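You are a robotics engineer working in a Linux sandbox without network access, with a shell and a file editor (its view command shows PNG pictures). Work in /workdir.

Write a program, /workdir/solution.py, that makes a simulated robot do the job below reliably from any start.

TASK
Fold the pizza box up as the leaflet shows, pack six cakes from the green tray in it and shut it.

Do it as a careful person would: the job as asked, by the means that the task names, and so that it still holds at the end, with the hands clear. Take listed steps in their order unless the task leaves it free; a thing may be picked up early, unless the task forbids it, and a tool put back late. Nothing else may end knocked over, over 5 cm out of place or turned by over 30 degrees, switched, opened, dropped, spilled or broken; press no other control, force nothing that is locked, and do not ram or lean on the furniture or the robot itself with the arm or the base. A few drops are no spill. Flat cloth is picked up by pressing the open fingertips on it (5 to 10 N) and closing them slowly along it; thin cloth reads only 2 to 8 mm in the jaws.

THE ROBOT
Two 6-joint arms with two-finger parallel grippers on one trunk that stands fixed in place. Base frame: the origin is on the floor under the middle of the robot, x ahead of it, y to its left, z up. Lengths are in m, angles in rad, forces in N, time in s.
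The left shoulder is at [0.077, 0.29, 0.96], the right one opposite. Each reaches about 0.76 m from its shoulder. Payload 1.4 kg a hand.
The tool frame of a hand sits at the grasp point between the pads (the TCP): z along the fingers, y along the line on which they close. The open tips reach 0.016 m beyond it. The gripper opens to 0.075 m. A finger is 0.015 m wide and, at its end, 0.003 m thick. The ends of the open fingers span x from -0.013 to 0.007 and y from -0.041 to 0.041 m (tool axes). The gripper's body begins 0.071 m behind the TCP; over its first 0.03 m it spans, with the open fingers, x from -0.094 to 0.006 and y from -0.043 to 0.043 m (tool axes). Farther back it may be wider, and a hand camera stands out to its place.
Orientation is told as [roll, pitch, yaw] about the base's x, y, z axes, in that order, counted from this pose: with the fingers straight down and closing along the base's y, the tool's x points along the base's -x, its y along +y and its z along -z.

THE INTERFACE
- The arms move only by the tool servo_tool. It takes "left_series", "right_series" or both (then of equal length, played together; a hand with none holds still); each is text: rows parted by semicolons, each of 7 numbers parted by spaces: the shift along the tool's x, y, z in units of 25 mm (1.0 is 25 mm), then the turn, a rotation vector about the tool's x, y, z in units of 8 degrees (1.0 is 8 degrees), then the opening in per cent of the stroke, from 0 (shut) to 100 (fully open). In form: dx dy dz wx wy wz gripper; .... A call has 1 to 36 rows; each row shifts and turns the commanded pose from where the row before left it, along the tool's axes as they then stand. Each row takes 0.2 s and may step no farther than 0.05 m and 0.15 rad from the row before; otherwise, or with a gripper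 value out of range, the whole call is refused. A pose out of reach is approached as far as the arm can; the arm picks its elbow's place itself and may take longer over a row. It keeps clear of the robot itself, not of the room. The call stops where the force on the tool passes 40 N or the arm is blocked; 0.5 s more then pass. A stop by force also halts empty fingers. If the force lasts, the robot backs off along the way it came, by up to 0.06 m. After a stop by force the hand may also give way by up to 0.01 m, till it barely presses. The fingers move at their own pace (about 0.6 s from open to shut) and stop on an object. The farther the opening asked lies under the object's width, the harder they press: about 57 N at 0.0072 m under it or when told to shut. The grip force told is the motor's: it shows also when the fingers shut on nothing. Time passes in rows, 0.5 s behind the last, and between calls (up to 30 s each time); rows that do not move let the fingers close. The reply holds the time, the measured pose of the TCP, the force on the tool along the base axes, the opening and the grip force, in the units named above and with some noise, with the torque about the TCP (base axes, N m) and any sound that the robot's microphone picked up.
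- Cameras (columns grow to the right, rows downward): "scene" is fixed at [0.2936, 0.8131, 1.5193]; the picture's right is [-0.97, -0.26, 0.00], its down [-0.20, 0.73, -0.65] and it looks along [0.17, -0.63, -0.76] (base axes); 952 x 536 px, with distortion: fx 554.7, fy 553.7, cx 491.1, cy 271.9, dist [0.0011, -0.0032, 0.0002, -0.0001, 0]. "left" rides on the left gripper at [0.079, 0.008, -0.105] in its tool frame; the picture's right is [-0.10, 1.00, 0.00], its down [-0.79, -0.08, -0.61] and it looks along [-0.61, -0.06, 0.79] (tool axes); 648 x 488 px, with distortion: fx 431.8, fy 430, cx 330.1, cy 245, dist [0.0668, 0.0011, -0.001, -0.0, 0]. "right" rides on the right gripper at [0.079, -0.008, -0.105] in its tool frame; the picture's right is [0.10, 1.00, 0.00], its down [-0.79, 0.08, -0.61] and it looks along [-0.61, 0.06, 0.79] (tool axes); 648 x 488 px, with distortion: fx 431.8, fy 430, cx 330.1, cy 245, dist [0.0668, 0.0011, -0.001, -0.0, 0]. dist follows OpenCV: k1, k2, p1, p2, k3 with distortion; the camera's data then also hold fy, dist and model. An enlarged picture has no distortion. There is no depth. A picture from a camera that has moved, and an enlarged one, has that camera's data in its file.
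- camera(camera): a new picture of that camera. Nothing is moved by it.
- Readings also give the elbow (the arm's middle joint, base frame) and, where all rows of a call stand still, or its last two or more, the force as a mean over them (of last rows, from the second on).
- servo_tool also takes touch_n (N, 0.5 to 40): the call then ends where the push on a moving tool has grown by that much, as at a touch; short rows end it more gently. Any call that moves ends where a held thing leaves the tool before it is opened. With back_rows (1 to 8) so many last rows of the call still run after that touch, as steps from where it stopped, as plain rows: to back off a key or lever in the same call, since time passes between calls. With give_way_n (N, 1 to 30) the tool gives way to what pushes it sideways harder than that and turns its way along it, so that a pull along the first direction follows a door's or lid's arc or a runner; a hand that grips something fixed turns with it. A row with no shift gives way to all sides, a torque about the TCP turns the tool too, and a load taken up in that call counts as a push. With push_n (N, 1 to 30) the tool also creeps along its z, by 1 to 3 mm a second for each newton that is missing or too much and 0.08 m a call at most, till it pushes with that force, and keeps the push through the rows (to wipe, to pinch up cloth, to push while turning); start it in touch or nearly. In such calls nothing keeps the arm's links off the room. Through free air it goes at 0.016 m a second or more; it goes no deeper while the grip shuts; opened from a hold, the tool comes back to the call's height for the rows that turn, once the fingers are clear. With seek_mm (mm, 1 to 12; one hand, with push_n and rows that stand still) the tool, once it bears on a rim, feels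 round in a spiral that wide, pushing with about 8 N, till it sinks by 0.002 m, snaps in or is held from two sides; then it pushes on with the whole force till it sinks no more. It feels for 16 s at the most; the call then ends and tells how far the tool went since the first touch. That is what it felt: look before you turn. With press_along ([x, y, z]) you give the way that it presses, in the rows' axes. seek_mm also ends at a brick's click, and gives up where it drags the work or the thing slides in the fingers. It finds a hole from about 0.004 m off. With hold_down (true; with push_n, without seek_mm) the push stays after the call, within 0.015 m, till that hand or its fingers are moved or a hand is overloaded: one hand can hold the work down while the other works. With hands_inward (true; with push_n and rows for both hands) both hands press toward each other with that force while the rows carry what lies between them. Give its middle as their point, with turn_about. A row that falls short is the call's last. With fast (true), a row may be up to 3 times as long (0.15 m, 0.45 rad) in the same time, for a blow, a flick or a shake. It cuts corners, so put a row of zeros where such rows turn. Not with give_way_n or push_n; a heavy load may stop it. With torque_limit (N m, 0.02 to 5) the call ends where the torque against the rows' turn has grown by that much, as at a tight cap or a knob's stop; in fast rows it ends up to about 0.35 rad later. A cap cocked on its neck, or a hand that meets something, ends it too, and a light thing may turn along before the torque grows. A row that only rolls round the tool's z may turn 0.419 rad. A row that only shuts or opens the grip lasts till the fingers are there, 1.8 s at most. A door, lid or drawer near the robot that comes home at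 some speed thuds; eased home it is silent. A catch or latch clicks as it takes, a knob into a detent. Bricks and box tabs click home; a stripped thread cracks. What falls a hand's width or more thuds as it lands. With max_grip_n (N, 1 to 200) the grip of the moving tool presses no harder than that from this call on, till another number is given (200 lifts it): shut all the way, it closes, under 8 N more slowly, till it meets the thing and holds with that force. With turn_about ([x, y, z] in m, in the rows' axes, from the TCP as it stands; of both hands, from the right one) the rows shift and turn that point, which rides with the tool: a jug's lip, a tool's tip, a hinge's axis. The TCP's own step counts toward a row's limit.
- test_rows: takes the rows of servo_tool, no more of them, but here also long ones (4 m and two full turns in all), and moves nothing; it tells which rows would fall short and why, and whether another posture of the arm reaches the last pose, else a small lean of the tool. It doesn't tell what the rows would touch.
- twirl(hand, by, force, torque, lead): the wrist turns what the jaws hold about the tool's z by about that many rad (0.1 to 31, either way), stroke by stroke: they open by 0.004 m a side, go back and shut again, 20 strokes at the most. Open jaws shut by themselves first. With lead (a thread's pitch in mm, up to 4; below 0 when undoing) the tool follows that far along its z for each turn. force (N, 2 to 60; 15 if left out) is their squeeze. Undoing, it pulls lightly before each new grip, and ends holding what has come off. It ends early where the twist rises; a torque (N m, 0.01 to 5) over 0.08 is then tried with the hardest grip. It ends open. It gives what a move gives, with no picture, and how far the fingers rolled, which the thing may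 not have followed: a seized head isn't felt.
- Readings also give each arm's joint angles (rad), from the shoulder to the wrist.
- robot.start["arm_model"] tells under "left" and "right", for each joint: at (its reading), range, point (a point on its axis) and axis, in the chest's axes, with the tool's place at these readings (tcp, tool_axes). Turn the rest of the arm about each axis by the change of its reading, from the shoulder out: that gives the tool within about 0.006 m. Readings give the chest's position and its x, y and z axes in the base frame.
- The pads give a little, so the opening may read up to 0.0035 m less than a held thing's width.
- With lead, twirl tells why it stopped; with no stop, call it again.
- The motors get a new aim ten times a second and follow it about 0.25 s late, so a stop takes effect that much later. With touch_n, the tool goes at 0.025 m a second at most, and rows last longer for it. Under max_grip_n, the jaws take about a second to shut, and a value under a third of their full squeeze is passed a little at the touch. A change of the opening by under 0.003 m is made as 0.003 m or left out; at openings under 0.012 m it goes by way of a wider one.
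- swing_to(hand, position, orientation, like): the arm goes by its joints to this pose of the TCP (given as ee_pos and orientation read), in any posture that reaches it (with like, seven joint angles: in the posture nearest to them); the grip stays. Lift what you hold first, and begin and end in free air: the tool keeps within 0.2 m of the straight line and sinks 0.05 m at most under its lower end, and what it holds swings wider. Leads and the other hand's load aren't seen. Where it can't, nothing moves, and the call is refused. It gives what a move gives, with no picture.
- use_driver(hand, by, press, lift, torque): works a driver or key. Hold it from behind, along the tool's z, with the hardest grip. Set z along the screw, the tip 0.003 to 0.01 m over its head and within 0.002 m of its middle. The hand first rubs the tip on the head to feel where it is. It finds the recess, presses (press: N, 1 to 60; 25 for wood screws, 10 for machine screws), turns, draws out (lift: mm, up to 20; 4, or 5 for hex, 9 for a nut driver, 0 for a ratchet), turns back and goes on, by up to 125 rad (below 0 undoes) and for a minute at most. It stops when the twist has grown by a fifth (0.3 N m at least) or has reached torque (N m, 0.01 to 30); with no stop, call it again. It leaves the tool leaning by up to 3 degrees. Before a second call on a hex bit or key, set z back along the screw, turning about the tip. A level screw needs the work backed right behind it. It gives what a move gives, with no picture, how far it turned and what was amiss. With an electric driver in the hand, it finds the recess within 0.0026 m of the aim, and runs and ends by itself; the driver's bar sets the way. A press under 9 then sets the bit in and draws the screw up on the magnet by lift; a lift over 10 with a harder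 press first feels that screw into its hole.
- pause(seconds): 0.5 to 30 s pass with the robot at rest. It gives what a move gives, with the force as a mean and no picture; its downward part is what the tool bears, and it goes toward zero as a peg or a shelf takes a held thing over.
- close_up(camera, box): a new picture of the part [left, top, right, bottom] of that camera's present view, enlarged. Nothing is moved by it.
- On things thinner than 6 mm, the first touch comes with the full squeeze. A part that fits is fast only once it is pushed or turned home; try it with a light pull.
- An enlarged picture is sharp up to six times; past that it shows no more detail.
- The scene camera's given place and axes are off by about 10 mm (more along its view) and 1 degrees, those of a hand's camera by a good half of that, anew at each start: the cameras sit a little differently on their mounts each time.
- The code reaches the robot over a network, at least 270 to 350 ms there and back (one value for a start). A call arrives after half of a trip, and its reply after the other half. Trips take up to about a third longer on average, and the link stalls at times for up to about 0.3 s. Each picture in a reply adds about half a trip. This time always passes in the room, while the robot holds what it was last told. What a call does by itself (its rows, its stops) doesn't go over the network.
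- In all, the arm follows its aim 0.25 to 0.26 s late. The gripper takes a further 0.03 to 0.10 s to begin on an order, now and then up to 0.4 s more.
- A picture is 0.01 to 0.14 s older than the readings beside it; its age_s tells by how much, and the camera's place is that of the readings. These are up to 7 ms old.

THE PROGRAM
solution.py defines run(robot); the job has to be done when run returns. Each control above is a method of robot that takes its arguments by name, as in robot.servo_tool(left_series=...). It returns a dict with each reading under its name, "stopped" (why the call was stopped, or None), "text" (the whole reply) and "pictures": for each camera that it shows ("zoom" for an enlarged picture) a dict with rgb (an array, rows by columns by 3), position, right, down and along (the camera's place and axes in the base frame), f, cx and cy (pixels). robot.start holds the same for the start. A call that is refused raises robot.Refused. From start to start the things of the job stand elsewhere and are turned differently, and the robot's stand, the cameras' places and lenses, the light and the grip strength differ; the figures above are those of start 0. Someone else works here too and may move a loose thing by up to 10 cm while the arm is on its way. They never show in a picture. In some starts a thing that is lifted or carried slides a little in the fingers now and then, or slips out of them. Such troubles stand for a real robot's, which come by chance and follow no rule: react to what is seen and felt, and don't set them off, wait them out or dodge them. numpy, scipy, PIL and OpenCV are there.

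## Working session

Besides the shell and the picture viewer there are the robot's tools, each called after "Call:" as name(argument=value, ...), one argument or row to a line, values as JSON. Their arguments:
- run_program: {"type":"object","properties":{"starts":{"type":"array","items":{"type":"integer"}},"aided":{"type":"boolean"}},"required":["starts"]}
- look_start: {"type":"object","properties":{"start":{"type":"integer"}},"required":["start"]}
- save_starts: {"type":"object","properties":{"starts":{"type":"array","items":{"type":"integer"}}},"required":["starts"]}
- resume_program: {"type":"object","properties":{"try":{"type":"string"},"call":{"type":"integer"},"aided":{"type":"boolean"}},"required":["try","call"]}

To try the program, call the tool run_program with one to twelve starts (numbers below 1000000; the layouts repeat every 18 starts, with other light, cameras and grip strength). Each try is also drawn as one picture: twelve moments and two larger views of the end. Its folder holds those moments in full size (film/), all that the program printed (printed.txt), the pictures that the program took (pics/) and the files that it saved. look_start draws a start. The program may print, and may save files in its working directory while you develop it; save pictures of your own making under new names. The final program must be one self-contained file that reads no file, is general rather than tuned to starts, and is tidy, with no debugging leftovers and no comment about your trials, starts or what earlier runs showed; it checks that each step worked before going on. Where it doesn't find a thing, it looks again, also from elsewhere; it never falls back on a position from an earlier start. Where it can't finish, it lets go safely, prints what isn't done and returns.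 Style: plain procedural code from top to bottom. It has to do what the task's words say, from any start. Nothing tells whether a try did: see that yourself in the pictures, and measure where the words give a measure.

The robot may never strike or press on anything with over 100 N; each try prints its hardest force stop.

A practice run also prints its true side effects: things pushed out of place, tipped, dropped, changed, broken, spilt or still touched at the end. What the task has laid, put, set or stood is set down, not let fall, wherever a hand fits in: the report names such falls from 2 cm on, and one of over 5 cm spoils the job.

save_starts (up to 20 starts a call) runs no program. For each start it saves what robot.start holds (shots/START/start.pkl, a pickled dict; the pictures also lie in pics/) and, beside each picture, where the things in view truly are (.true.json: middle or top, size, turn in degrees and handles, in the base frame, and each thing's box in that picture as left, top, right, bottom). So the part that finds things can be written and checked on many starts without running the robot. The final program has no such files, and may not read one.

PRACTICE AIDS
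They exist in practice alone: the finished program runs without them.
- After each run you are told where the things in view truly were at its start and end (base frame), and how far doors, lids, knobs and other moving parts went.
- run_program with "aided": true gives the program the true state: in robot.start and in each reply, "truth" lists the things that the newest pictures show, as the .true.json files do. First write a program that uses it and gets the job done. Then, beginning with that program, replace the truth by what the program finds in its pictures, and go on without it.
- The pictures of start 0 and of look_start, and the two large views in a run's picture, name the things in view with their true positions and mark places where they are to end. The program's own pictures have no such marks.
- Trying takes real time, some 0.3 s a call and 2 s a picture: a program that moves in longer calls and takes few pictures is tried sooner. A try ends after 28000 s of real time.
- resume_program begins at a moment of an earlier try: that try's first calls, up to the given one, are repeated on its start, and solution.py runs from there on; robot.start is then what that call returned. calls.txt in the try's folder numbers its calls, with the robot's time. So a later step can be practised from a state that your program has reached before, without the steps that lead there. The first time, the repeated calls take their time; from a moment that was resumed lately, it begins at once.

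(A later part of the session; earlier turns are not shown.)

```bash
cd /workdir; ls; ls dev runs; wc -l dev/*.py; cat dev/kin.py dev/card.py
```

```text
__pycache__
dev
pics
runs
shots
solution.py
start0
dev:
act.py
calib.py
calib2.py
card.py
dbg.py
e5.py
e6.py
e7.py
fitf.py
fitk.py
geo.py
kin.py
lay.py
mk.sh
mock.py
mot.py
off.py
old
see.py
sheet.py
util.py

runs:
002_start13
003_start13
004_start3
005_start3
006_start3
007_start3
008_start3
009_start3
010_start3
011_start3
012_start13
013_start10
013_start3
013_start5
014_start10
014_start3
015_start3
016_start3
017_start3
018_start3
019_start3
020_start3
  125 dev/act.py
   46 dev/calib.py
   32 dev/calib2.py
   80 dev/card.py
   60 dev/dbg.py
   37 dev/e5.py
   16 dev/e6.py
   35 dev/e7.py
   20 dev/fitf.py
   22 dev/fitk.py
   17 dev/geo.py
   58 dev/kin.py
   13 dev/lay.py
   39 dev/mock.py
   87 dev/mot.py
   16 dev/off.py
  213 dev/see.py
   14 dev/sheet.py
   19 dev/util.py
  949 total
import numpy as np
import cv2
from scipy.optimize import least_squares
from scipy.spatial.transform import Rotation

HANDS = ('left', 'right')
SHOULDER = {'left': np.array([0.06, 0.3, 0.96]), 'right': np.array([0.06, -0.3, 0.96])}
UP = np.array([0.0, 0.0, 1.0])
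DOWN = np.diag([-1.0, 1.0, -1.0])
TIP = np.array([0.0, 0.0, 0.016])
WRIST = np.array([-0.0441, 0.0, -0.1825])
STIFFNESS = np.array([80.0, 80.0, 80.0, 10.0, 10.0, 10.0])


def turned(vector):
    return cv2.Rodrigues(np.asarray(vector, float))[0]


def rot(axis, degrees):
    return turned(unit(axis) * np.radians(degrees))


def unit(v):
    return np.asarray(v, float) / np.linalg.norm(v)


def joints(hand, tip, R):
    """Joint angles for a fingertip pose, and the least margin to a limit (negative: out of reach)."""
    w = tip + R @ WRIST - SHOULDER[hand]
    turn = np.arctan2(w[1], w[0])
    out = np.array([np.cos(turn), np.sin(turn), 0.0])
    pitch = np.arctan2(R[:, 2] @ out, R[2, 2]) % (2 * np.pi)
    swing = np.arcsin(np.clip(R[:, 2] @ np.cross(UP, out), -1, 1))
    axis = np.sin(pitch) * UP - np.cos(pitch) * out
    roll = np.arctan2(axis @ R[:, 1], -axis @ R[:, 0])
    r, h = w @ out - 0.02 - 0.074 * np.sin(pitch), w[2] - 0.074 * np.cos(pitch)
    span = np.hypot(r, h)
    bend = np.arccos(np.clip((span ** 2 - 0.264 ** 2 - 0.2522 ** 2) / (2 * 0.264 * 0.2522), -1, 1))
    lift = np.arctan2(r, h) - np.arctan2(0.2522 * np.sin(bend), 0.264 + 0.2522 * np.cos(bend))
    elbow = bend + 0.2405
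    wrist = pitch - lift - elbow
    margin = min(2.059 - lift, 3.054 - elbow, 1.535 - abs(wrist), 1.535 - abs(swing), 2.059 - abs(roll), (0.5162 - span) * 8)
    return np.array([turn, lift, elbow, wrist, swing, roll]), margin


def chain(hand, q):
    """Fingertip pose, joint places and joint axes for the given joint angles."""
    out = np.array([np.cos(q[0]), np.sin(q[0]), 0.0])
    side = np.cross(UP, out)
    points = [SHOULDER[hand], SHOULDER[hand] + 0.02 * out]
    for length, angle in [(0.264, q[1]), (0.2522, q[1] + q[2] - 0.2405), (0.074, q[1] + q[2] + q[3])]:
        along = np.sin(angle) * out + np.cos(angle) * UP
        points.append(points[-1] + length * along)
    axis = np.cross(along, side)
    z = np.cos(q[4]) * along + np.sin(q[4]) * side
    x = -np.cos(q[5]) * axis + np.sin(q[5]) * np.cross(axis, z)
    R = np.array([x, np.cross(z, x), z]).T
    return points[-1] - R @ WRIST, R, np.array(points + points[-1:]), np.array([UP, side, side, side, axis, z])


TABLE = 0.74
HALF_CARD = 0.0015


def blank():
    """Panels of the flat blank as name: (parent, outline in m). An outline starts with its hinge and runs anticlockwise.
    The box frame has u across the blank, v from the front wall to the lid and z up."""
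    panels = {
        'base': (None, [(-101.5, -81.5), (101.5, -81.5), (101.5, 81.5), (-101.5, 81.5)]),
        'front wall': ('base', [(101.5, -81.5), (-101.5, -81.5), (-101.5, -132.5), (101.5, -132.5)]),
        'wall top': ('front wall', [(97.3, -132.5), (-97.3, -132.5), (-97.1, -139.5), (97.1, -139.5)]),
        'inner wall': ('wall top', [(97.1, -139.5), (-97.1, -139.5), (-95.1, -188), (-73, -188), (-71.4, -191), (-39.8, -191), (-38, -188),
                                    (38, -188), (39.8, -191), (71.4, -191), (73, -188), (95.1, -188)]),
        'back wall': ('base', [(-101.5, 81.5), (101.5, 81.5), (101.5, 132.5), (-101.5, 132.5)]),
        'lid': ('back wall', [(-97.5, 132.5), (97.5, 132.5), (97.5, 285.8), (-97.5, 285.8)]),
        'lid flap': ('lid', [(-92, 285.8), (92, 285.8), (80.7, 328.8), (-80.7, 328.8)])}
    for name, parent, outline in [
            ('side', 'base', [(101.5, 78.3), (101.5, -78.3), (152.4, -78.3), (152.4, 78.3)]),
            ('front ear', 'side', [(150.6, -78.3), (104.8, -78.3), (104.8, -136.5), (140, -136.5), (150.6, -117)]),
            ('back ear', 'side', [(104.8, 78.3), (150.6, 78.3), (150.6, 117), (140, 136.5), (104.8, 136.5)]),
            ('wing', 'lid', [(97.5, 279), (97.5, 137.8), (104.7, 139), (113, 144), (124, 156), (140.6, 186), (140.6, 262)])]:
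        mirrored = [(-u, v) for u, v in outline[1::-1] + outline[:1:-1]]
        for where, points in (('far ', outline), ('near ', mirrored)):
            panels[where + name] = (where + parent if parent == 'side' else parent, points)
    return {name: (parent, np.array([(u / 1000, v / 1000, HALF_CARD) for u, v in points])) for name, (parent, points) in panels.items()}


PANELS = blank()


def inside(outline, points):
    hull = outline if len(outline) < 12 else outline[[0, 1, 2, -1]]
    edges = np.roll(hull, -1, 0) - hull
    d = points[:, None] - hull
    return (edges[:, 0] * d[..., 1] - edges[:, 1] * d[..., 0] > 0).all(1)


def rims():
    """Points along the cut edges, the direction into the card at each, and its panel."""
    slots = [np.array([(u, -0.0735, HALF_CARD), (u + 0.0365, -0.0735, HALF_CARD), (u + 0.0365, -0.0785, HALF_CARD), (u, -0.0785, HALF_CARD)])
             for u in (-0.074, 0.0375)]
    points = []
    for name, outline in [(name, outline) for name, (_, outline) in PANELS.items()] + [('base', slot) for slot in slots]:
        others = [o for other, (_, o) in PANELS.items() if other != name]
        for a, b in zip(outline, np.roll(outline, -1, 0)):
            n, inward = int(np.linalg.norm(b - a) / 0.005), np.cross(UP, unit(b - a))
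            points += [(p, inward, NAMES.index(name)) for p in (a + (b - a) * (k + 0.5) / n for k in range(n))
                       if not any(inside(o, (p - 0.001 * inward)[None])[0] for o in others)]
    return [np.array(column) for column in zip(*points)]


NAMES = list(PANELS)
RIM, RIM_INWARD, RIM_PANEL = rims()

# What is estimated from pictures: the box's place (x, y, turn), its hinge angles (degrees), each arm's errors
# (joint offsets, shift of its base, its camera's seat), the scene camera's seat and the wobble of one view.
X = {'box': np.zeros(3), 'left': np.zeros(15), 'right': np.zeros(15), 'scene': np.zeros(6), 'wobble': np.zeros(6),
     **{name: np.zeros(1) for name in NAMES[1:]}}


def box_frame():
    return np.array([*X['box'][:2], TABLE]), turned(UP * X['box'][2])


def panel_frames():
    """Turn and shift that take each panel from the flat blank to where it is in the base frame."""
    frames = {'base': box_frame()[::-1]}
    for name in NAMES[1:]:
        parent, outline = PANELS[name]
        A, a = frames[parent]
        R = rot(outline[1] - outline[0], X[name][0])
        frames[name] = A @ R, a + A @ (outline[0] - R @ outline[0])
    return [np.array(column) for column in zip(*frames.values())]


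def placed(points, panels):
    turns, shifts = panel_frames()
    return np.einsum('nij,nj->ni', turns[panels], points) + shifts[panels]
```

```bash
cd /workdir; cat dev/mot.py dev/act.py dev/dbg.py dev/e7.py
```

```text
S = {}
FRICTION = np.array([0.0035, 0.013, 0.011, 0.012, 0.009, 0.008])


def pose(tip, R, grip=0.0, push=(0, 0, 0), twist=(0, 0, 0)):
    """What a hand is to do: fingertip place, axes, opening (m), and the force and torque it is to exert."""
    return np.array(tip, float), R, grip, np.array([*push, *twist], float)


def measured(hand):
    return true_pose(hand, *read_pose(S['reply'], hand))


def resync(hand, grip):
    S['aim', hand] = pose(*measured(hand), grip)
    S['sent', hand] = read_pose(S['reply'], hand)
    S['slack', hand] = np.zeros(6)


def begin(robot):
    S['robot'], S['reply'] = robot, robot.start
    for hand in HANDS:
        resync(hand, min(0.075, robot.start[hand + '_grip_width']))


def readings(hand, aim):
    """The joint readings at which the hand truly is at this pose, and their margin to a limit."""
    q, margin = joints(hand, aim[0] - X[hand][6:9], aim[1])
    q = q - X[hand][:6]
    return q, min(margin + 0.1, joints(hand, *chain(hand, q)[:2])[1])


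def command(hand, aim):
    """The pose to ask of the soft arm so that it comes to `aim` and pushes as wanted there."""
    q = readings(hand, aim)[0]
    moved = q - readings(hand, S['aim', hand])[0]
    S['slack', hand] = np.clip(S['slack', hand] + 3 * moved, -FRICTION, FRICTION)
    tip, _, points, axes = chain(hand, q)
    torque = np.cross(axes, tip - points) @ aim[3][:3] + axes @ aim[3][3:]
    return chain(hand, q + torque / STIFFNESS + S['slack', hand])[:2]


def between(a, b, step, turn):
    w = Rotation.from_matrix(a[1].T @ b[1]).as_rotvec()
    n = int(np.ceil(max(1e-6, np.linalg.norm(b[0] - a[0]) / step, np.linalg.norm(w) / turn, np.linalg.norm(b[3][:3] - a[3][:3]) / 3)))
    return [(a[0] + (b[0] - a[0]) * k, a[1] @ Rotation.from_rotvec(w * k).as_matrix(), a[2] + (b[2] - a[2]) * k, a[3] + (b[3] - a[3]) * k)
            for k in np.arange(1, n + 1) / n]


def through(hand, poses, step=0.03, turn=0.1):
    poses = [S['aim', hand], *poses]
    return [p for a, b in zip(poses, poses[1:]) for p in between(a, b, step, turn)]


def row(hand, aim):
    (a, A), (b, B) = S['sent', hand], command(hand, aim)
    shift = A.T @ (b - B @ TIP - a + A @ TIP)
    turn = Rotation.from_matrix(A.T @ B).as_rotvec()
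    part = min(1.0, 0.049 / max(np.linalg.norm(shift), 1e-9), 0.148 / max(np.linalg.norm(turn), 1e-9))
    B = A @ Rotation.from_rotvec(turn * part).as_matrix()
    S['sent', hand], S['aim', hand] = (a - A @ TIP + A @ shift * part + B @ TIP, B), aim
    return ' '.join('%.5f' % x for x in [*shift * part / 0.025, *np.degrees(turn * part) / 8, np.clip(aim[2] / 0.00075, 0, 100)])


def play(paths, **options):
    """Runs the hands along their lists of poses; False if the robot stopped or fell short."""
    n = max(len(path) for path in paths.values())
    paths = {hand: path + path[-1:] * (n - len(path)) for hand, path in paths.items()}
    for h, p in paths.items():
        m = [readings(h, a)[1] for a in p]
        if min(m) < 0.02: print('REACH', h, np.round(min(m), 2), np.argmin(m), n, np.round(joints(h, *p[np.argmin(m)][:2])[0], 2))
    for i in range(0, n, 36):
        series = {hand + '_series': ';'.join(row(hand, aim) for aim in path[i:i + 36]) for hand, path in paths.items()}
        reply = S['reply'] = S['robot'].servo_tool(**series, **options)
        log()
        if reply['stopped'] or 'commanded pose' in reply['text'] or 'out of reach' in reply['text']:
            for hand in paths:
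                if reply['stopped'] or hand + ' hand' in reply['text']:
                    resync(hand, S['aim', hand][2])
            return False
    return True


def go(hand, *poses, step=0.03, turn=0.1, wait=0, **options):
    return play({hand: through(hand, poses, step, turn) + [poses[-1]] * wait}, **options)


GAZE = unit([-0.36, 0.0, 0.93])
EYE = np.array([0.079, 0.0, -0.121])
OPEN = 0.075


def facing(x):
    """Axes of an upright tool whose x points this way."""
    return np.array([unit(x), np.cross(-UP, unit(x)), -UP]).T


def outward(hand, point):
    return unit((point - SHOULDER[hand]) * [1, 1, 0])


def on_box(u, v, z=0.0):
    origin, B = box_frame()
    return origin + B @ [u, v, z]


def margin(hand, *poses):
    return min(readings(hand, aim)[1] for aim in poses)


def eased(hand, aim, pivot=None):
    """The pose, leaned toward the shoulder about its tip or a pivot as far as the arm needs to reach it."""
    pivot = aim[0] if pivot is None else pivot
    turns = [rot(np.cross(outward(hand, aim[0]), UP), lean) for lean in range(0, 62, 2)]
    poses = [(pivot + T @ (aim[0] - pivot), T @ aim[1], *aim[2:]) for T in turns]
    return next((p for p in poses if margin(hand, p) > 0.05), aim)


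def viewing(hand, point, R, distance=0.3):
    return eased(hand, pose(point - R @ (EYE + GAZE * distance), R, OPEN), point)


def travel(hand, aim, *then, **options):
    """Goes to a pose in free air by the joints, and on through further poses in straight lines."""
    a, b = (joints(hand, *p[:2])[0] for p in (S['aim', hand], aim))
    way = [pose(*chain(hand, a + (b - a) * k)[:2], aim[2]) for k in np.linspace(0, 1, 2 + int(np.abs(b - a).max() / 0.1))[1:-1]]
    return go(hand, *way, aim, *then, step=0.04, turn=0.145, **options)


def picture(name):
    reply = {**S['reply'], **S['robot'].camera(camera=name)}
    logpic(name, reply)
    return reply


def zoomed(point, size):
    """An enlarged view of the scene camera round this point."""
    x, y = project(S['scene'], point)
    half = size * S['scene']['f'] / np.linalg.norm(point - S['scene']['position'])
    box = np.clip([x - 1.77 * half, y - half, x + 1.77 * half, y + half], 0, [951, 535] * 2)
    reply = {**S['reply'], **S['robot'].close_up(camera='scene', box=box.astype(int).tolist())}
    logpic('zoom', reply)
    return view_of('scene', reply['pictures']['zoom'], reply)


def survey(hand, shots, scene=None):
    """Calibrates an arm from pictures of the box, each given as (u, v, roll, lean sideways, lean to the shoulder)."""
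    replies = []
    for u, v, roll, sideways, back in shots:
        point = on_box(u / 1000, v / 1000)
        out = outward(hand, point)
        aim = viewing(hand, point, rot(out, sideways) @ rot(np.cross(out, UP), back) @ rot(UP, roll) @ facing(-out))
        if aim[0][0] > 0.26 and travel(hand, aim, wait=1):
            replies.append(picture(hand))
    quality = calibrate(hand, replies, scene)
    S['aim', hand] = pose(*measured(hand), OPEN)
    print('calibrated', hand, len(replies), round(quality, 2), np.round(X[hand] * 1000))
    return quality


def crease(name, place):
    """A point on the table under a panel's hinge, the way from its parent to it, and its width."""
    outline = PANELS[name][1]
    along = unit(outline[1] - outline[0])
    out = np.cross(UP, along)
    point = (outline[0] + outline[1]) / 2 + np.abs(along) * place
    return on_box(*point[:2]), box_frame()[1] @ out, ((outline - outline[0]) @ out).max()


def pinch(point, out, R, inset, gap, lean, grip, press=0.0, both=0.0, lift=0.0):
    """Pose with one fingertip `inset` inside a hinge and the other `gap` from it toward the flap, leaning over the parent."""
    T = rot(np.cross(out, UP), lean)
    anchor = point - inset * out + UP * 0.003 * (1 + np.sin(np.radians(lean)))
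    arm = T @ out * gap / 2
    return pose(anchor + arm + T @ UP * lift, T @ R, grip, -UP * (press + both), np.cross(arm, UP) * (press - both))


def stroke(hand, name, place, peak, most=48):
    """One pinch across a crease: one finger holds the parent down, the other lifts the flap toward the peak angle."""
    point, out, width = crease(name, place)
    angle = np.radians(X[name][0])
    flat = X[name][0] < 8
    reach = width * np.cos(angle) + 0.0015 * np.sin(angle)
    inset = min(OPEN - 0.007 - reach, 0.04)
    R = max((facing(sign * np.cross(out, UP)) for sign in (-1, 1)),
            key=lambda R: margin(hand, *(pinch(point, out, R, inset, 0.06, lean, 0) for lean in (0, 35))))
    top = next((lean for lean in range(most, 25, -2) if margin(hand, pinch(point, out, R, inset, 0.05, lean, 0)) > 0.03), 25)
    at = lambda *a, **k: pinch(point, out, R, inset, *a, **k)
    level = -2.3 if flat else 0
    travel(hand, eased(hand, at(OPEN, level, OPEN, lift=0.075)), at(OPEN, level, OPEN, lift=0.012))
    go(hand, at(OPEN, level, OPEN), at(OPEN, level, OPEN, 15, 6 * flat), step=0.005, wait=1); show('down', [hand])
    gap = inset + reach
    go(hand, at(gap, level, gap - 0.009, 15, 6 * flat), wait=5, max_grip_n=10 if flat else 5); show('shut', [hand])
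    if angle < 0.7:
        gap = S['reply'][hand + '_grip_width']
        inset = np.clip(gap - reach, 0.005, inset + 0.004)
    high = max(0.0, width * np.sin(angle) - 0.003)
    path = []
    for lean in np.linspace(4, top, 12):
        bearing = np.radians(lean) + np.arctan2(high, gap)
        far = inset * np.cos(bearing) + np.sqrt(width ** 2 - (inset * np.sin(bearing)) ** 2)
        now = max(np.sqrt(max(far ** 2 - high ** 2, 0)), 0.03)
        path.append(at(now, lean, now - 0.008, 14))
    go(hand, *path, max_grip_n=5, wait=1); show('lean %d inset %.0f' % (top, inset * 1000), [hand])
    if inset > 0.024:
        now = inset * np.sin(np.radians(peak)) / np.sin(np.radians(peak - top))
        play({hand: between(S['aim', hand], at(now, top, now, 14), 0.0015, 1) + [at(now, top, now, 14)] * 3}, max_grip_n=8); show('over %.0f' % (now * 1000), [hand])
    play({hand: between(S['aim', hand], at(OPEN, top, OPEN, 8), 0.005, 1) + [at(OPEN, top, OPEN)] * 2})
    go(hand, eased(hand, at(OPEN, top, OPEN, lift=0.05)), eased(hand, at(OPEN, 15, OPEN, lift=0.085)), step=0.02); show('up', [hand])
    return R


import pickle, copy
LOG = []
PICS = []
np.set_printoptions(suppress=True, linewidth=200)
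def dump():
    pickle.dump(dict(LOG=LOG, PICS=PICS), open('log.pkl', 'wb'))
def state():
    return copy.deepcopy(({k: v for k, v in S.items() if isinstance(k, tuple) or k == 'keep'}, X))
def log():
    r = S['reply']
    extra = [l for l in r['text'].split('\n') if not l.startswith(('time', 'left_', 'right_', 'chest', 'left joints', 'right joints', 'stops so far')) or 'stopped' in l]
    if extra: print('  >>', ' '.join(extra)[:260])
    LOG.append(({k: v for k, v in r.items() if k != 'pictures'}, *state())); dump()
def logpic(name, r):
    if 'truth' in r: S['reply'] = dict(S['reply'], truth=r['truth'])
    PICS.append((name, {k: v for k, v in r.items() if k != 'pictures'}, *state())); dump()
def truth():
    return {t['name'].replace('pizza box ', '').replace('left', 'near').replace('right', 'far').replace('lid wing', 'wing'): t for t in S['reply'].get('truth', []) if t['name'] != 'cake'}
def true_angles():
    for n, t in truth().items():
        if n in X and 'now' in t: X[n] = np.array([float(t['now'])])
def show(tag='', hands=()):
    T = truth(); r = S['reply']; s = '%s t=%.0f' % (tag, r['time'] if 'time' in r else -1)
    if 'pizza box' in T: b = T['pizza box']; s += ' box %s %s/%s' % (b['centre'][:2], b['yaw'], b['tilt'])
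    ab = lambda n: ''.join(w[0] for w in n.split()).upper()
    s += ' ' + ' '.join('%s=%.0f' % (ab(n), t['now']) for n, t in T.items() if 'now' in t and abs(t['now']) > 0.6)
    for h in hands:
        p, R = measured(h); o, B = box_frame(); a = S['aim', h]
        s += ' | %s d%s r%s F%s g%.0f' % (np.round(B.T @ (p - o) * 1000).astype(int), np.round(B.T @ (p - a[0]) * 1000).astype(int), np.round(B.T @ Rotation.from_matrix(R @ a[1].T).as_rotvec(degrees=True)).astype(int), np.round(B.T @ r[h + '_wrist_force']).astype(int), r[h + '_grip_width'] * 1000)
    print(s)
def at(uvz, R, g=0, push=(0, 0, 0)):
    o, B = box_frame()
    return pose(o + B @ np.array(uvz, float) / 1000, B @ R, g / 1000, B @ np.array(push, float))
def tool(yaw, lean_dir=0, lean=0):
    a = np.radians(lean_dir)
    return rot([-np.sin(a), np.cos(a), 0], lean) @ rot([0, 0, 1], yaw) @ DOWN
def setup(robot):
    begin(robot)
    S['scene'] = view_of('scene', robot.start['pictures']['scene'], robot.start)
    X['box'] = np.array([0.44, 0.18, 0.0]); search_box(S['scene'], 0.24, 0.9, 0.008)
    refine([S['scene']], {'box': BOX_DOUBT, 'scene': SCENE_DOUBT}, (7, 4, 3))
    survey('left', [(0, -90, 0, 0, 15), (60, -60, -85, 0, 25), (-60, 40, -85, 0, -15), (0, 110, 0, 30, 0), (0, 60, 0, -30, 0), (60, 200, 85, 0, 25), (-60, 100, 85, 0, -15), (0, 260, 0, 0, 0)], S['scene'])
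def peek(hand, uvz, R, zoom=True):
    p = on_box(*np.array(uvz) / 1000)
    travel(hand, viewing(hand, p, R), wait=1)
    if zoom: zoomed(on_box(0, 0.04), 0.2)
    r = picture(hand); true_angles()
    v = view_of(hand, r['pictures'][hand], r)
    search_box(v, 0.03, 0.12, 0.004); refine([v], {'box': BOX_DOUBT, 'wobble': WOBBLE}, (10, 6, 3))
    print('peek', np.round(X['box'] * [1000, 1000, 57.3], 1), np.round(support(v), 2)); X['wobble'] = np.zeros(6)
def resume(robot, run):
    import json
    D = pickle.load(open('/workdir/runs/%s/log.pkl' % run, 'rb'))
    r, St, Xs = min(D['LOG'], key=lambda l: abs(l[0]['time'] - robot.start['time']))
    print('resumed', r['time'], robot.start['time'])
    S.update(St); X.update(Xs); S['robot'], S['reply'] = robot, robot.start
    c = {k: np.array(v) if isinstance(v, list) else v for k, v in json.load(open('/workdir/runs/%s/pics/000_scene.json' % run)).items()}
    S['scene'] = view_of('scene', dict(c, rgb=cv2.imread('/workdir/runs/%s/pics/000_scene.png' % run)[:, :, ::-1].copy()), robot.start)


def info(tag, name):
    r = S['reply']; p, R = measured('left'); o, B = box_frame(); T = truth(); point, out, _ = crease(name, 0)
    tips = sorted([((p + R[:, 1] * s * r['left_grip_width'] / 2 - point) @ np.array([out, UP]).T * 1000) for s in (-1, 1)], key=lambda t: t[0])
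    print(tag, '%.1f' % r['time'], 'box', np.round(out @ (np.array(T['pizza box']['centre']) - o) * 1000) if 'pizza box' in T else '', 'A', T.get(name, {}).get('now'), 'in', tips[0].round(1), 'out', tips[1].round(1), 'F', np.round(np.array([out, UP]) @ r['left_wrist_force']), 'g %.1f %.1f' % (r['left_grip_width'] * 1000, r['left_grip_force']))


def catch(hand, name, place, inset, force, press, stages):
    point, out, width = crease(name, place)
    if name == 'inner wall': width = 0.0485
    R = max((facing(sign * np.cross(out, UP)) for sign in (-1, 1)), key=lambda R: margin(hand, *(pinch(point, out, R, inset, 0.06, lean, 0) for lean in (0, 35))))
    at = lambda *a, **k: pinch(point, out, R, inset, *a, **k)
    wide = OPEN
    travel(hand, eased(hand, at(wide, -3, wide, lift=0.075)), at(wide, -3, wide, lift=0.012))
    go(hand, at(wide, -3, wide, lift=0.004), at(wide, -3, wide, lift=-0.003), at(wide, -3, wide, 7, 6), step=0.004, wait=1); info('down', name)
    p, M = measured(hand)
    point = point + out * ((p - at(wide, -3, 0)[0]) @ out) * 0.5
    path = []
    for k, l in enumerate(stages):
        g = OPEN - force * (k + 1); b = np.interp(l, [-3, 2], [5, 0]); t = np.radians(l)
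        inset = min(inset, g * np.cos(t) - np.sqrt(width ** 2 - (g * np.sin(t)) ** 2))
        path.append(at(g, l, g, press - b, b))
    top = stages[-1]
    play({hand: path}); info('lean %d inset %.0f' % (top, inset * 1000), name)
    go(hand, at(OPEN, top, OPEN), step=0.01, wait=1)
    go(hand, eased(hand, at(OPEN, top / 2, OPEN, lift=0.06))); info('up', name)


def run(robot):
    resume(robot, '016_start3'); h = 'left'
    A = (-3, -3, -3, 3, 10, 17, 24, 31, 38); Bb = (-3, -3, -3, -3, -3, -3, 0, 3, 7, 11, 15, 19, 23, 27, 31, 35, 39)
    for name, place, inset, force, press, stages in (('near side', 0, 0.021, 0.0031, 16, A), ('far side', 0, 0.018, 0.0016, 16, Bb), ('inner wall', 0, 0.021, 0.0031, 16, A[:-1]), ('near wing', 0.015, 0.028, 0.0031, 16, A), ('far wing', 0.015, 0.025, 0.0031, 16, (-3,) + A)):
        print(name, inset, force, press)
        catch(h, name, place, inset, force, press, stages)
```

```bash
cd /workdir; cat dev/see.py
```

```text
ARM_DOUBT = np.array([0.025, 0.015, 0.015, 0.04, 0.05, 0.08, 0.012, 0.012, 0.012, 0.005, 0.005, 0.005, 0.012, 0.012, 0.012])
SCENE_DOUBT = np.array([0.01, 0.01, 0.02, 0.018, 0.018, 0.018])
WOBBLE = np.array([0.001, 0.001, 0.001, 0.005, 0.005, 0.005])
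BOX_DOUBT = np.array([0.05, 0.05, 0.3])
CUBE = np.array([(x, y, z) for x in (-1, 1) for y in (-1, 1) for z in (-1, 1)])
FINGER = np.array([(0.006, -0.001, 0.001), (0.006, 0.004, 0.001), (-0.012, 0.004, 0.001), (-0.012, -0.001, 0.001), (0.008, -0.003, -0.076),
                   (0.008, 0.027, -0.076), (-0.085, -0.003, -0.072), (-0.085, 0.02, -0.072), (0.008, 0.027, -0.065)])
FINGER_ENDS = np.array([(0.005, -0.0395, 0.0), (0.005, 0.0395, 0.0)])
FINGER_OUTLINES = [[(-50, 62), (-38, 48), (-6, 2), (0, 0), (6, 2), (12, 24), (13, 64)], [(-4, 66), (-8, 24), (-6, 3), (0, 0), (7, 3), (45, 51), (60, 64)]]


def read_pose(reply, hand):
    R = Rotation.from_euler('xyz', reply[hand + '_orientation']).as_matrix() @ DOWN
    return np.array(reply[hand + '_ee_pos']) + R @ TIP, R


def true_pose(hand, tip, R):
    tip, R = chain(hand, joints(hand, tip, R)[0] + X[hand][:6])[:2]
    return tip + X[hand][6:9], R


def blot(view, points):
    hull = cv2.convexHull(np.clip(project(view, points), -9999, 9999).astype(np.int32))
    cv2.fillPoly(view['open'], [hull], 0)
    cv2.polylines(view['open'], [hull], True, 0, 16)


def view_of(name, picture, reply):
    """A picture with what is needed to place its camera, an image in which card is brighter than table, and a mask of the robot."""
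    view = dict(picture, name=name, axes=np.array([picture['right'], picture['down'], picture['along']], float).T)
    view['logs'] = np.log(cv2.GaussianBlur(np.asarray(picture['rgb'], np.float32), (0, 0), 1.0) + 5)
    view['cardness'] = view['logs'] @ np.float32([-0.5, 1.0, 0.5])
    view['open'] = np.zeros(view['cardness'].shape, np.float32)
    view['open'][4:-4, 4:-4] = 1
    if name in HANDS:
        view['tool'] = read_pose(reply, name)
        view['open'][410:] = 0
    for hand in [name] if name in HANDS else HANDS:
        tip, R = true_pose(hand, *read_pose(reply, hand))
        for sign in (-1, 1):
            blot(view, tip + ((FINGER + [0, reply[hand + '_grip_width'] / 2, 0]) * [1, sign, 1]) @ R.T)
        if name == 'scene':
            blot(view, tip + (CUBE * [0.1, 0.075, 0.04] + [0, 0, -0.125]) @ R.T)
            points = [*chain(hand, joints(hand, tip, R)[0])[2][1:5], tip + R @ [-0.044, 0, -0.12]]
                blot(view, np.vstack([a + CUBE * 0.037, b + CUBE * 0.037]))
    return view


def lens(view):
    """Place and axes of a view's camera under the present estimates."""
    position, axes = np.array(view['position'], float), view['axes']
    seat = X[view['name']][-6:] + X['wobble']
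    position, axes = position + axes @ seat[:3], axes @ turned(seat[3:])
    if view['name'] in HANDS:
        tip, R = true_pose(view['name'], *view['tool'])
        change = R @ view['tool'][1].T
        position, axes = tip + change @ (position - view['tool'][0]), change @ axes
    return position, axes


def project(view, points):
    position, axes = lens(view)
    q = (points - position) @ axes
    xy = q[..., :2] / np.maximum(q[..., 2:], 0.01)
    k = view.get('dist', (0, 0))
    r2 = np.minimum((xy ** 2).sum(-1, keepdims=True), 2.0)
    return xy * (1 + k[0] * r2 + k[1] * r2 ** 2) * [view['f'], view.get('fy', view['f'])] + [view['cx'], view['cy']]


def sample(image, pixels):
    flat = np.clip(pixels, -9999, 9999).reshape(-1, pixels.shape[-2], 2).astype(np.float32)
    return cv2.remap(image, flat, None, cv2.INTER_LINEAR, borderMode=cv2.BORDER_REPLICATE).reshape(pixels.shape[:-1] + image.shape[2:])


def visible_rim(view, panels=NAMES):
    """The rim points of these panels, on the face turned to the camera, that no other panel hides."""
    eye = lens(view)[0]
    turns, shifts = panel_frames()
    eyes = np.einsum('nji,nj->ni', turns, eye - shifts)
    keep = np.isin(RIM_PANEL, [NAMES.index(name) for name in panels])
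    points, inward, panel = RIM[keep].copy(), RIM_INWARD[keep], RIM_PANEL[keep]
    points[:, 2] += np.sign(eyes[panel, 2] - HALF_CARD) * HALF_CARD
    world = placed(points, panel)
    seen = np.ones(len(points), bool)
    for k, name in enumerate(NAMES):
        local = (world - shifts[k]) @ turns[k]
        part = (HALF_CARD - local[:, 2]) / (eyes[k, 2] - local[:, 2] + 1e-9)
        seen &= ~((panel != k) & (part > 0) & (part < 1) & inside(PANELS[name][1], local + part[:, None] * (eyes[k] - local)))
    points, inward, panel, world = points[seen], inward[seen], panel[seen], world[seen]
    pixels = project(view, world)
    tangent = project(view, placed(points + np.cross(inward, UP) * 0.001, panel)) - pixels
    normal = tangent[:, ::-1] * [-1, 1] / (np.linalg.norm(tangent, axis=1, keepdims=True) + 1e-9)
    normal *= np.sign(((project(view, placed(points + inward * 0.001, panel)) - pixels) * normal).sum(1, keepdims=True))
    return points, panel, pixels, normal


def edge_strength(view, pixels, normal, width=1.5):
    """How clearly the picture steps up to card along the normal at these pixels, from 0 to 1."""
    along = normal[..., ::-1] * [-2, 2]
    step = sum(sample(view['cardness'], pixels + normal * width + k * along) - sample(view['cardness'], pixels - normal * width + k * along)
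               for k in (-1, 0, 1)) / 3
    step = np.maximum(step, 0)
    return step / (step + 0.15) * sample(view['open'], pixels)


def match(view, reach):
    """Pairs the visible rim points with the picture's edges within reach (pixels)."""
    points, panel, pixels, normal = visible_rim(view)
    if not len(points):
        return view, points, panel, pixels, normal, 0
    offsets = np.arange(-reach, reach + 0.1, 0.5)
    strength = edge_strength(view, pixels[:, None] + normal[:, None] * offsets[:, None], normal[:, None])
    best = (strength * np.exp(-0.5 * (offsets / reach) ** 2 * (reach > 4))).argmax(1)
    good = (strength[np.arange(len(best)), best] > 0.28) & (best > 0) & (best < len(offsets) - 1)
    expected = sample(view['open'], pixels[None]).sum()
    return view, points[good], panel[good], (pixels + normal * offsets[best][:, None])[good], normal[good], expected


def misfit(pairs):
    return np.concatenate([[]] + [((project(view, placed(points, panel)) - pixels) * normal).sum(1) for view, points, panel, pixels, normal, _ in pairs])


def solve(pairs, priors, scale=1.5, also=list):
    """Adjusts the estimates named in priors (name: (expected value, doubt)) to the paired points."""
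    centre, doubt = (np.concatenate([np.broadcast_to(prior[k], X[name].shape) for name, prior in priors.items()]) for k in (0, 1))
    ends = np.cumsum([len(X[name]) for name in priors])[:-1]

    def residual(x):
        X.update(zip(priors, np.split(centre + x * doubt, ends)))
        error = misfit(pairs) / scale
        return np.concatenate([0.5 * np.sign(error) * np.sqrt(np.log1p(error ** 2)), x, also()])

    residual(least_squares(residual, (np.concatenate([X[name] for name in priors]) - centre) / doubt, max_nfev=12, xtol=1e-4).x)


def refine(views, doubts, reaches=(12, 7, 4, 3)):
    priors = {name: (X[name].copy(), doubt) for name, doubt in doubts.items()}
    for reach in reaches:
        solve([match(view, reach) for view in views], priors, max(1.2, reach / 3))


def support(view):
    """How many rim points lie on edges of the picture, and what part of those in view that is."""
    pairs = match(view, 3)
    count = (np.abs(misfit([pairs])) < 2).sum()
    return count, count / max(pairs[-1], 1)


def search_box(view, shift, turn, step):
    """Puts the box where its rim fits the picture best, within this shift and turn."""
    points, panel, _, normal = visible_rim(view)
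    pick = slice(None, None, 2)
    centre = box_frame()[0]
    world = placed(points, panel)[pick] - centre
    blur = np.clip(0.4 * step * view['f'] / np.linalg.norm(lens(view)[0] - centre), 1.5, 8)
    soft = cv2.GaussianBlur(view['cardness'], (0, 0), blur)
    slope = np.dstack(np.gradient(soft)[::-1]) * (2.5 * blur * view['open'][..., None])
    slope = (slope / (np.linalg.norm(slope, axis=2, keepdims=True) + 0.15)).astype(np.float32)
    steps = np.arange(-round(shift / step), round(shift / step) + 1) * step
    shifts = np.stack(np.meshgrid(steps, steps, [0.0]), -1).reshape(-1, 3)
    best = -1
    for angle in np.arange(-round(turn / step / 4), round(turn / step / 4) + 1) * step * 4:
        base = centre + world @ turned(UP * angle).T
        direction = normal[pick] @ turned(UP * angle)[:2, :2]
        score = np.maximum((sample(slope, project(view, base + shifts[:, None])) * direction).sum(-1), -0.1).sum(1)
        if score.max() > best:
            best, change = score.max(), [*shifts[score.argmax()][:2], angle]
    X['box'] = X['box'] + change


def finger_pixels(hand, views):
    """Where the ends of the open fingers are in that hand's pictures."""
    slopes = [np.sqrt(sum((d ** 2).sum(2) for d in np.gradient(view['logs'], axis=(0, 1)))) for view in views]
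    edges = sum(slope / (slope + 0.05) for slope in slopes).astype(np.float32)
    tip, R = true_pose(hand, *views[0]['tool'])
    sign = 1 if hand == 'left' else -1
    found = []
    for outline, (x, y) in zip(FINGER_OUTLINES[::sign], project(views[0], tip + FINGER_ENDS @ R.T).astype(int)):
        pattern = cv2.polylines(np.zeros((141, 141), np.float32), [np.int32(np.multiply(outline, [sign, 1]) + 70)], False, 1, 2)
        score = cv2.filter2D(edges, -1, pattern - cv2.GaussianBlur(pattern, (0, 0), 3))[y - 60:y + 61, x - 60:x + 61]
        found.append(np.add(cv2.minMaxLoc(score)[3], [x - 60, y - 60]))
    return np.array(found)


def calibrate(hand, replies, scene):
    """Finds the arm's errors from its pictures of its fingers and the box; returns the part of the rim points that agree."""
    views = [view_of(hand, reply['pictures'][hand], reply) for reply in replies]
    ends = finger_pixels(hand, views)

    def fingers():
        tip, R = true_pose(hand, *views[0]['tool'])
        return (project(views[0], tip + FINGER_ENDS @ R.T) - ends).ravel() / 1.5

    priors = {hand: (0, ARM_DOUBT)}
    solve([], priors, also=fingers)
    views = [view_of(hand, reply['pictures'][hand], reply) for reply in replies]
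    pairs = [match(scene, 3)] if scene else []
    if scene:
        priors.update(box=(X['box'].copy(), BOX_DOUBT), scene=(0, SCENE_DOUBT))
    for view in views:
        box = X['box']
        search_box(view, 0.04, 0.16, 0.005)
        refine([view], {'box': BOX_DOUBT, 'wobble': WOBBLE * 8}, (16, 10, 6, 3))
        if support(view)[1] > 0.6:
            pairs.append(match(view, 3))
        X['box'], X['wobble'] = box, np.zeros(6)
        for scale in (20, 3):
            solve(pairs, priors, scale, fingers)
    solve(pairs[:bool(scene)] + [match(view, 5) for view in views], priors, also=fingers)
    return np.mean([support(view)[1] for view in views])
```

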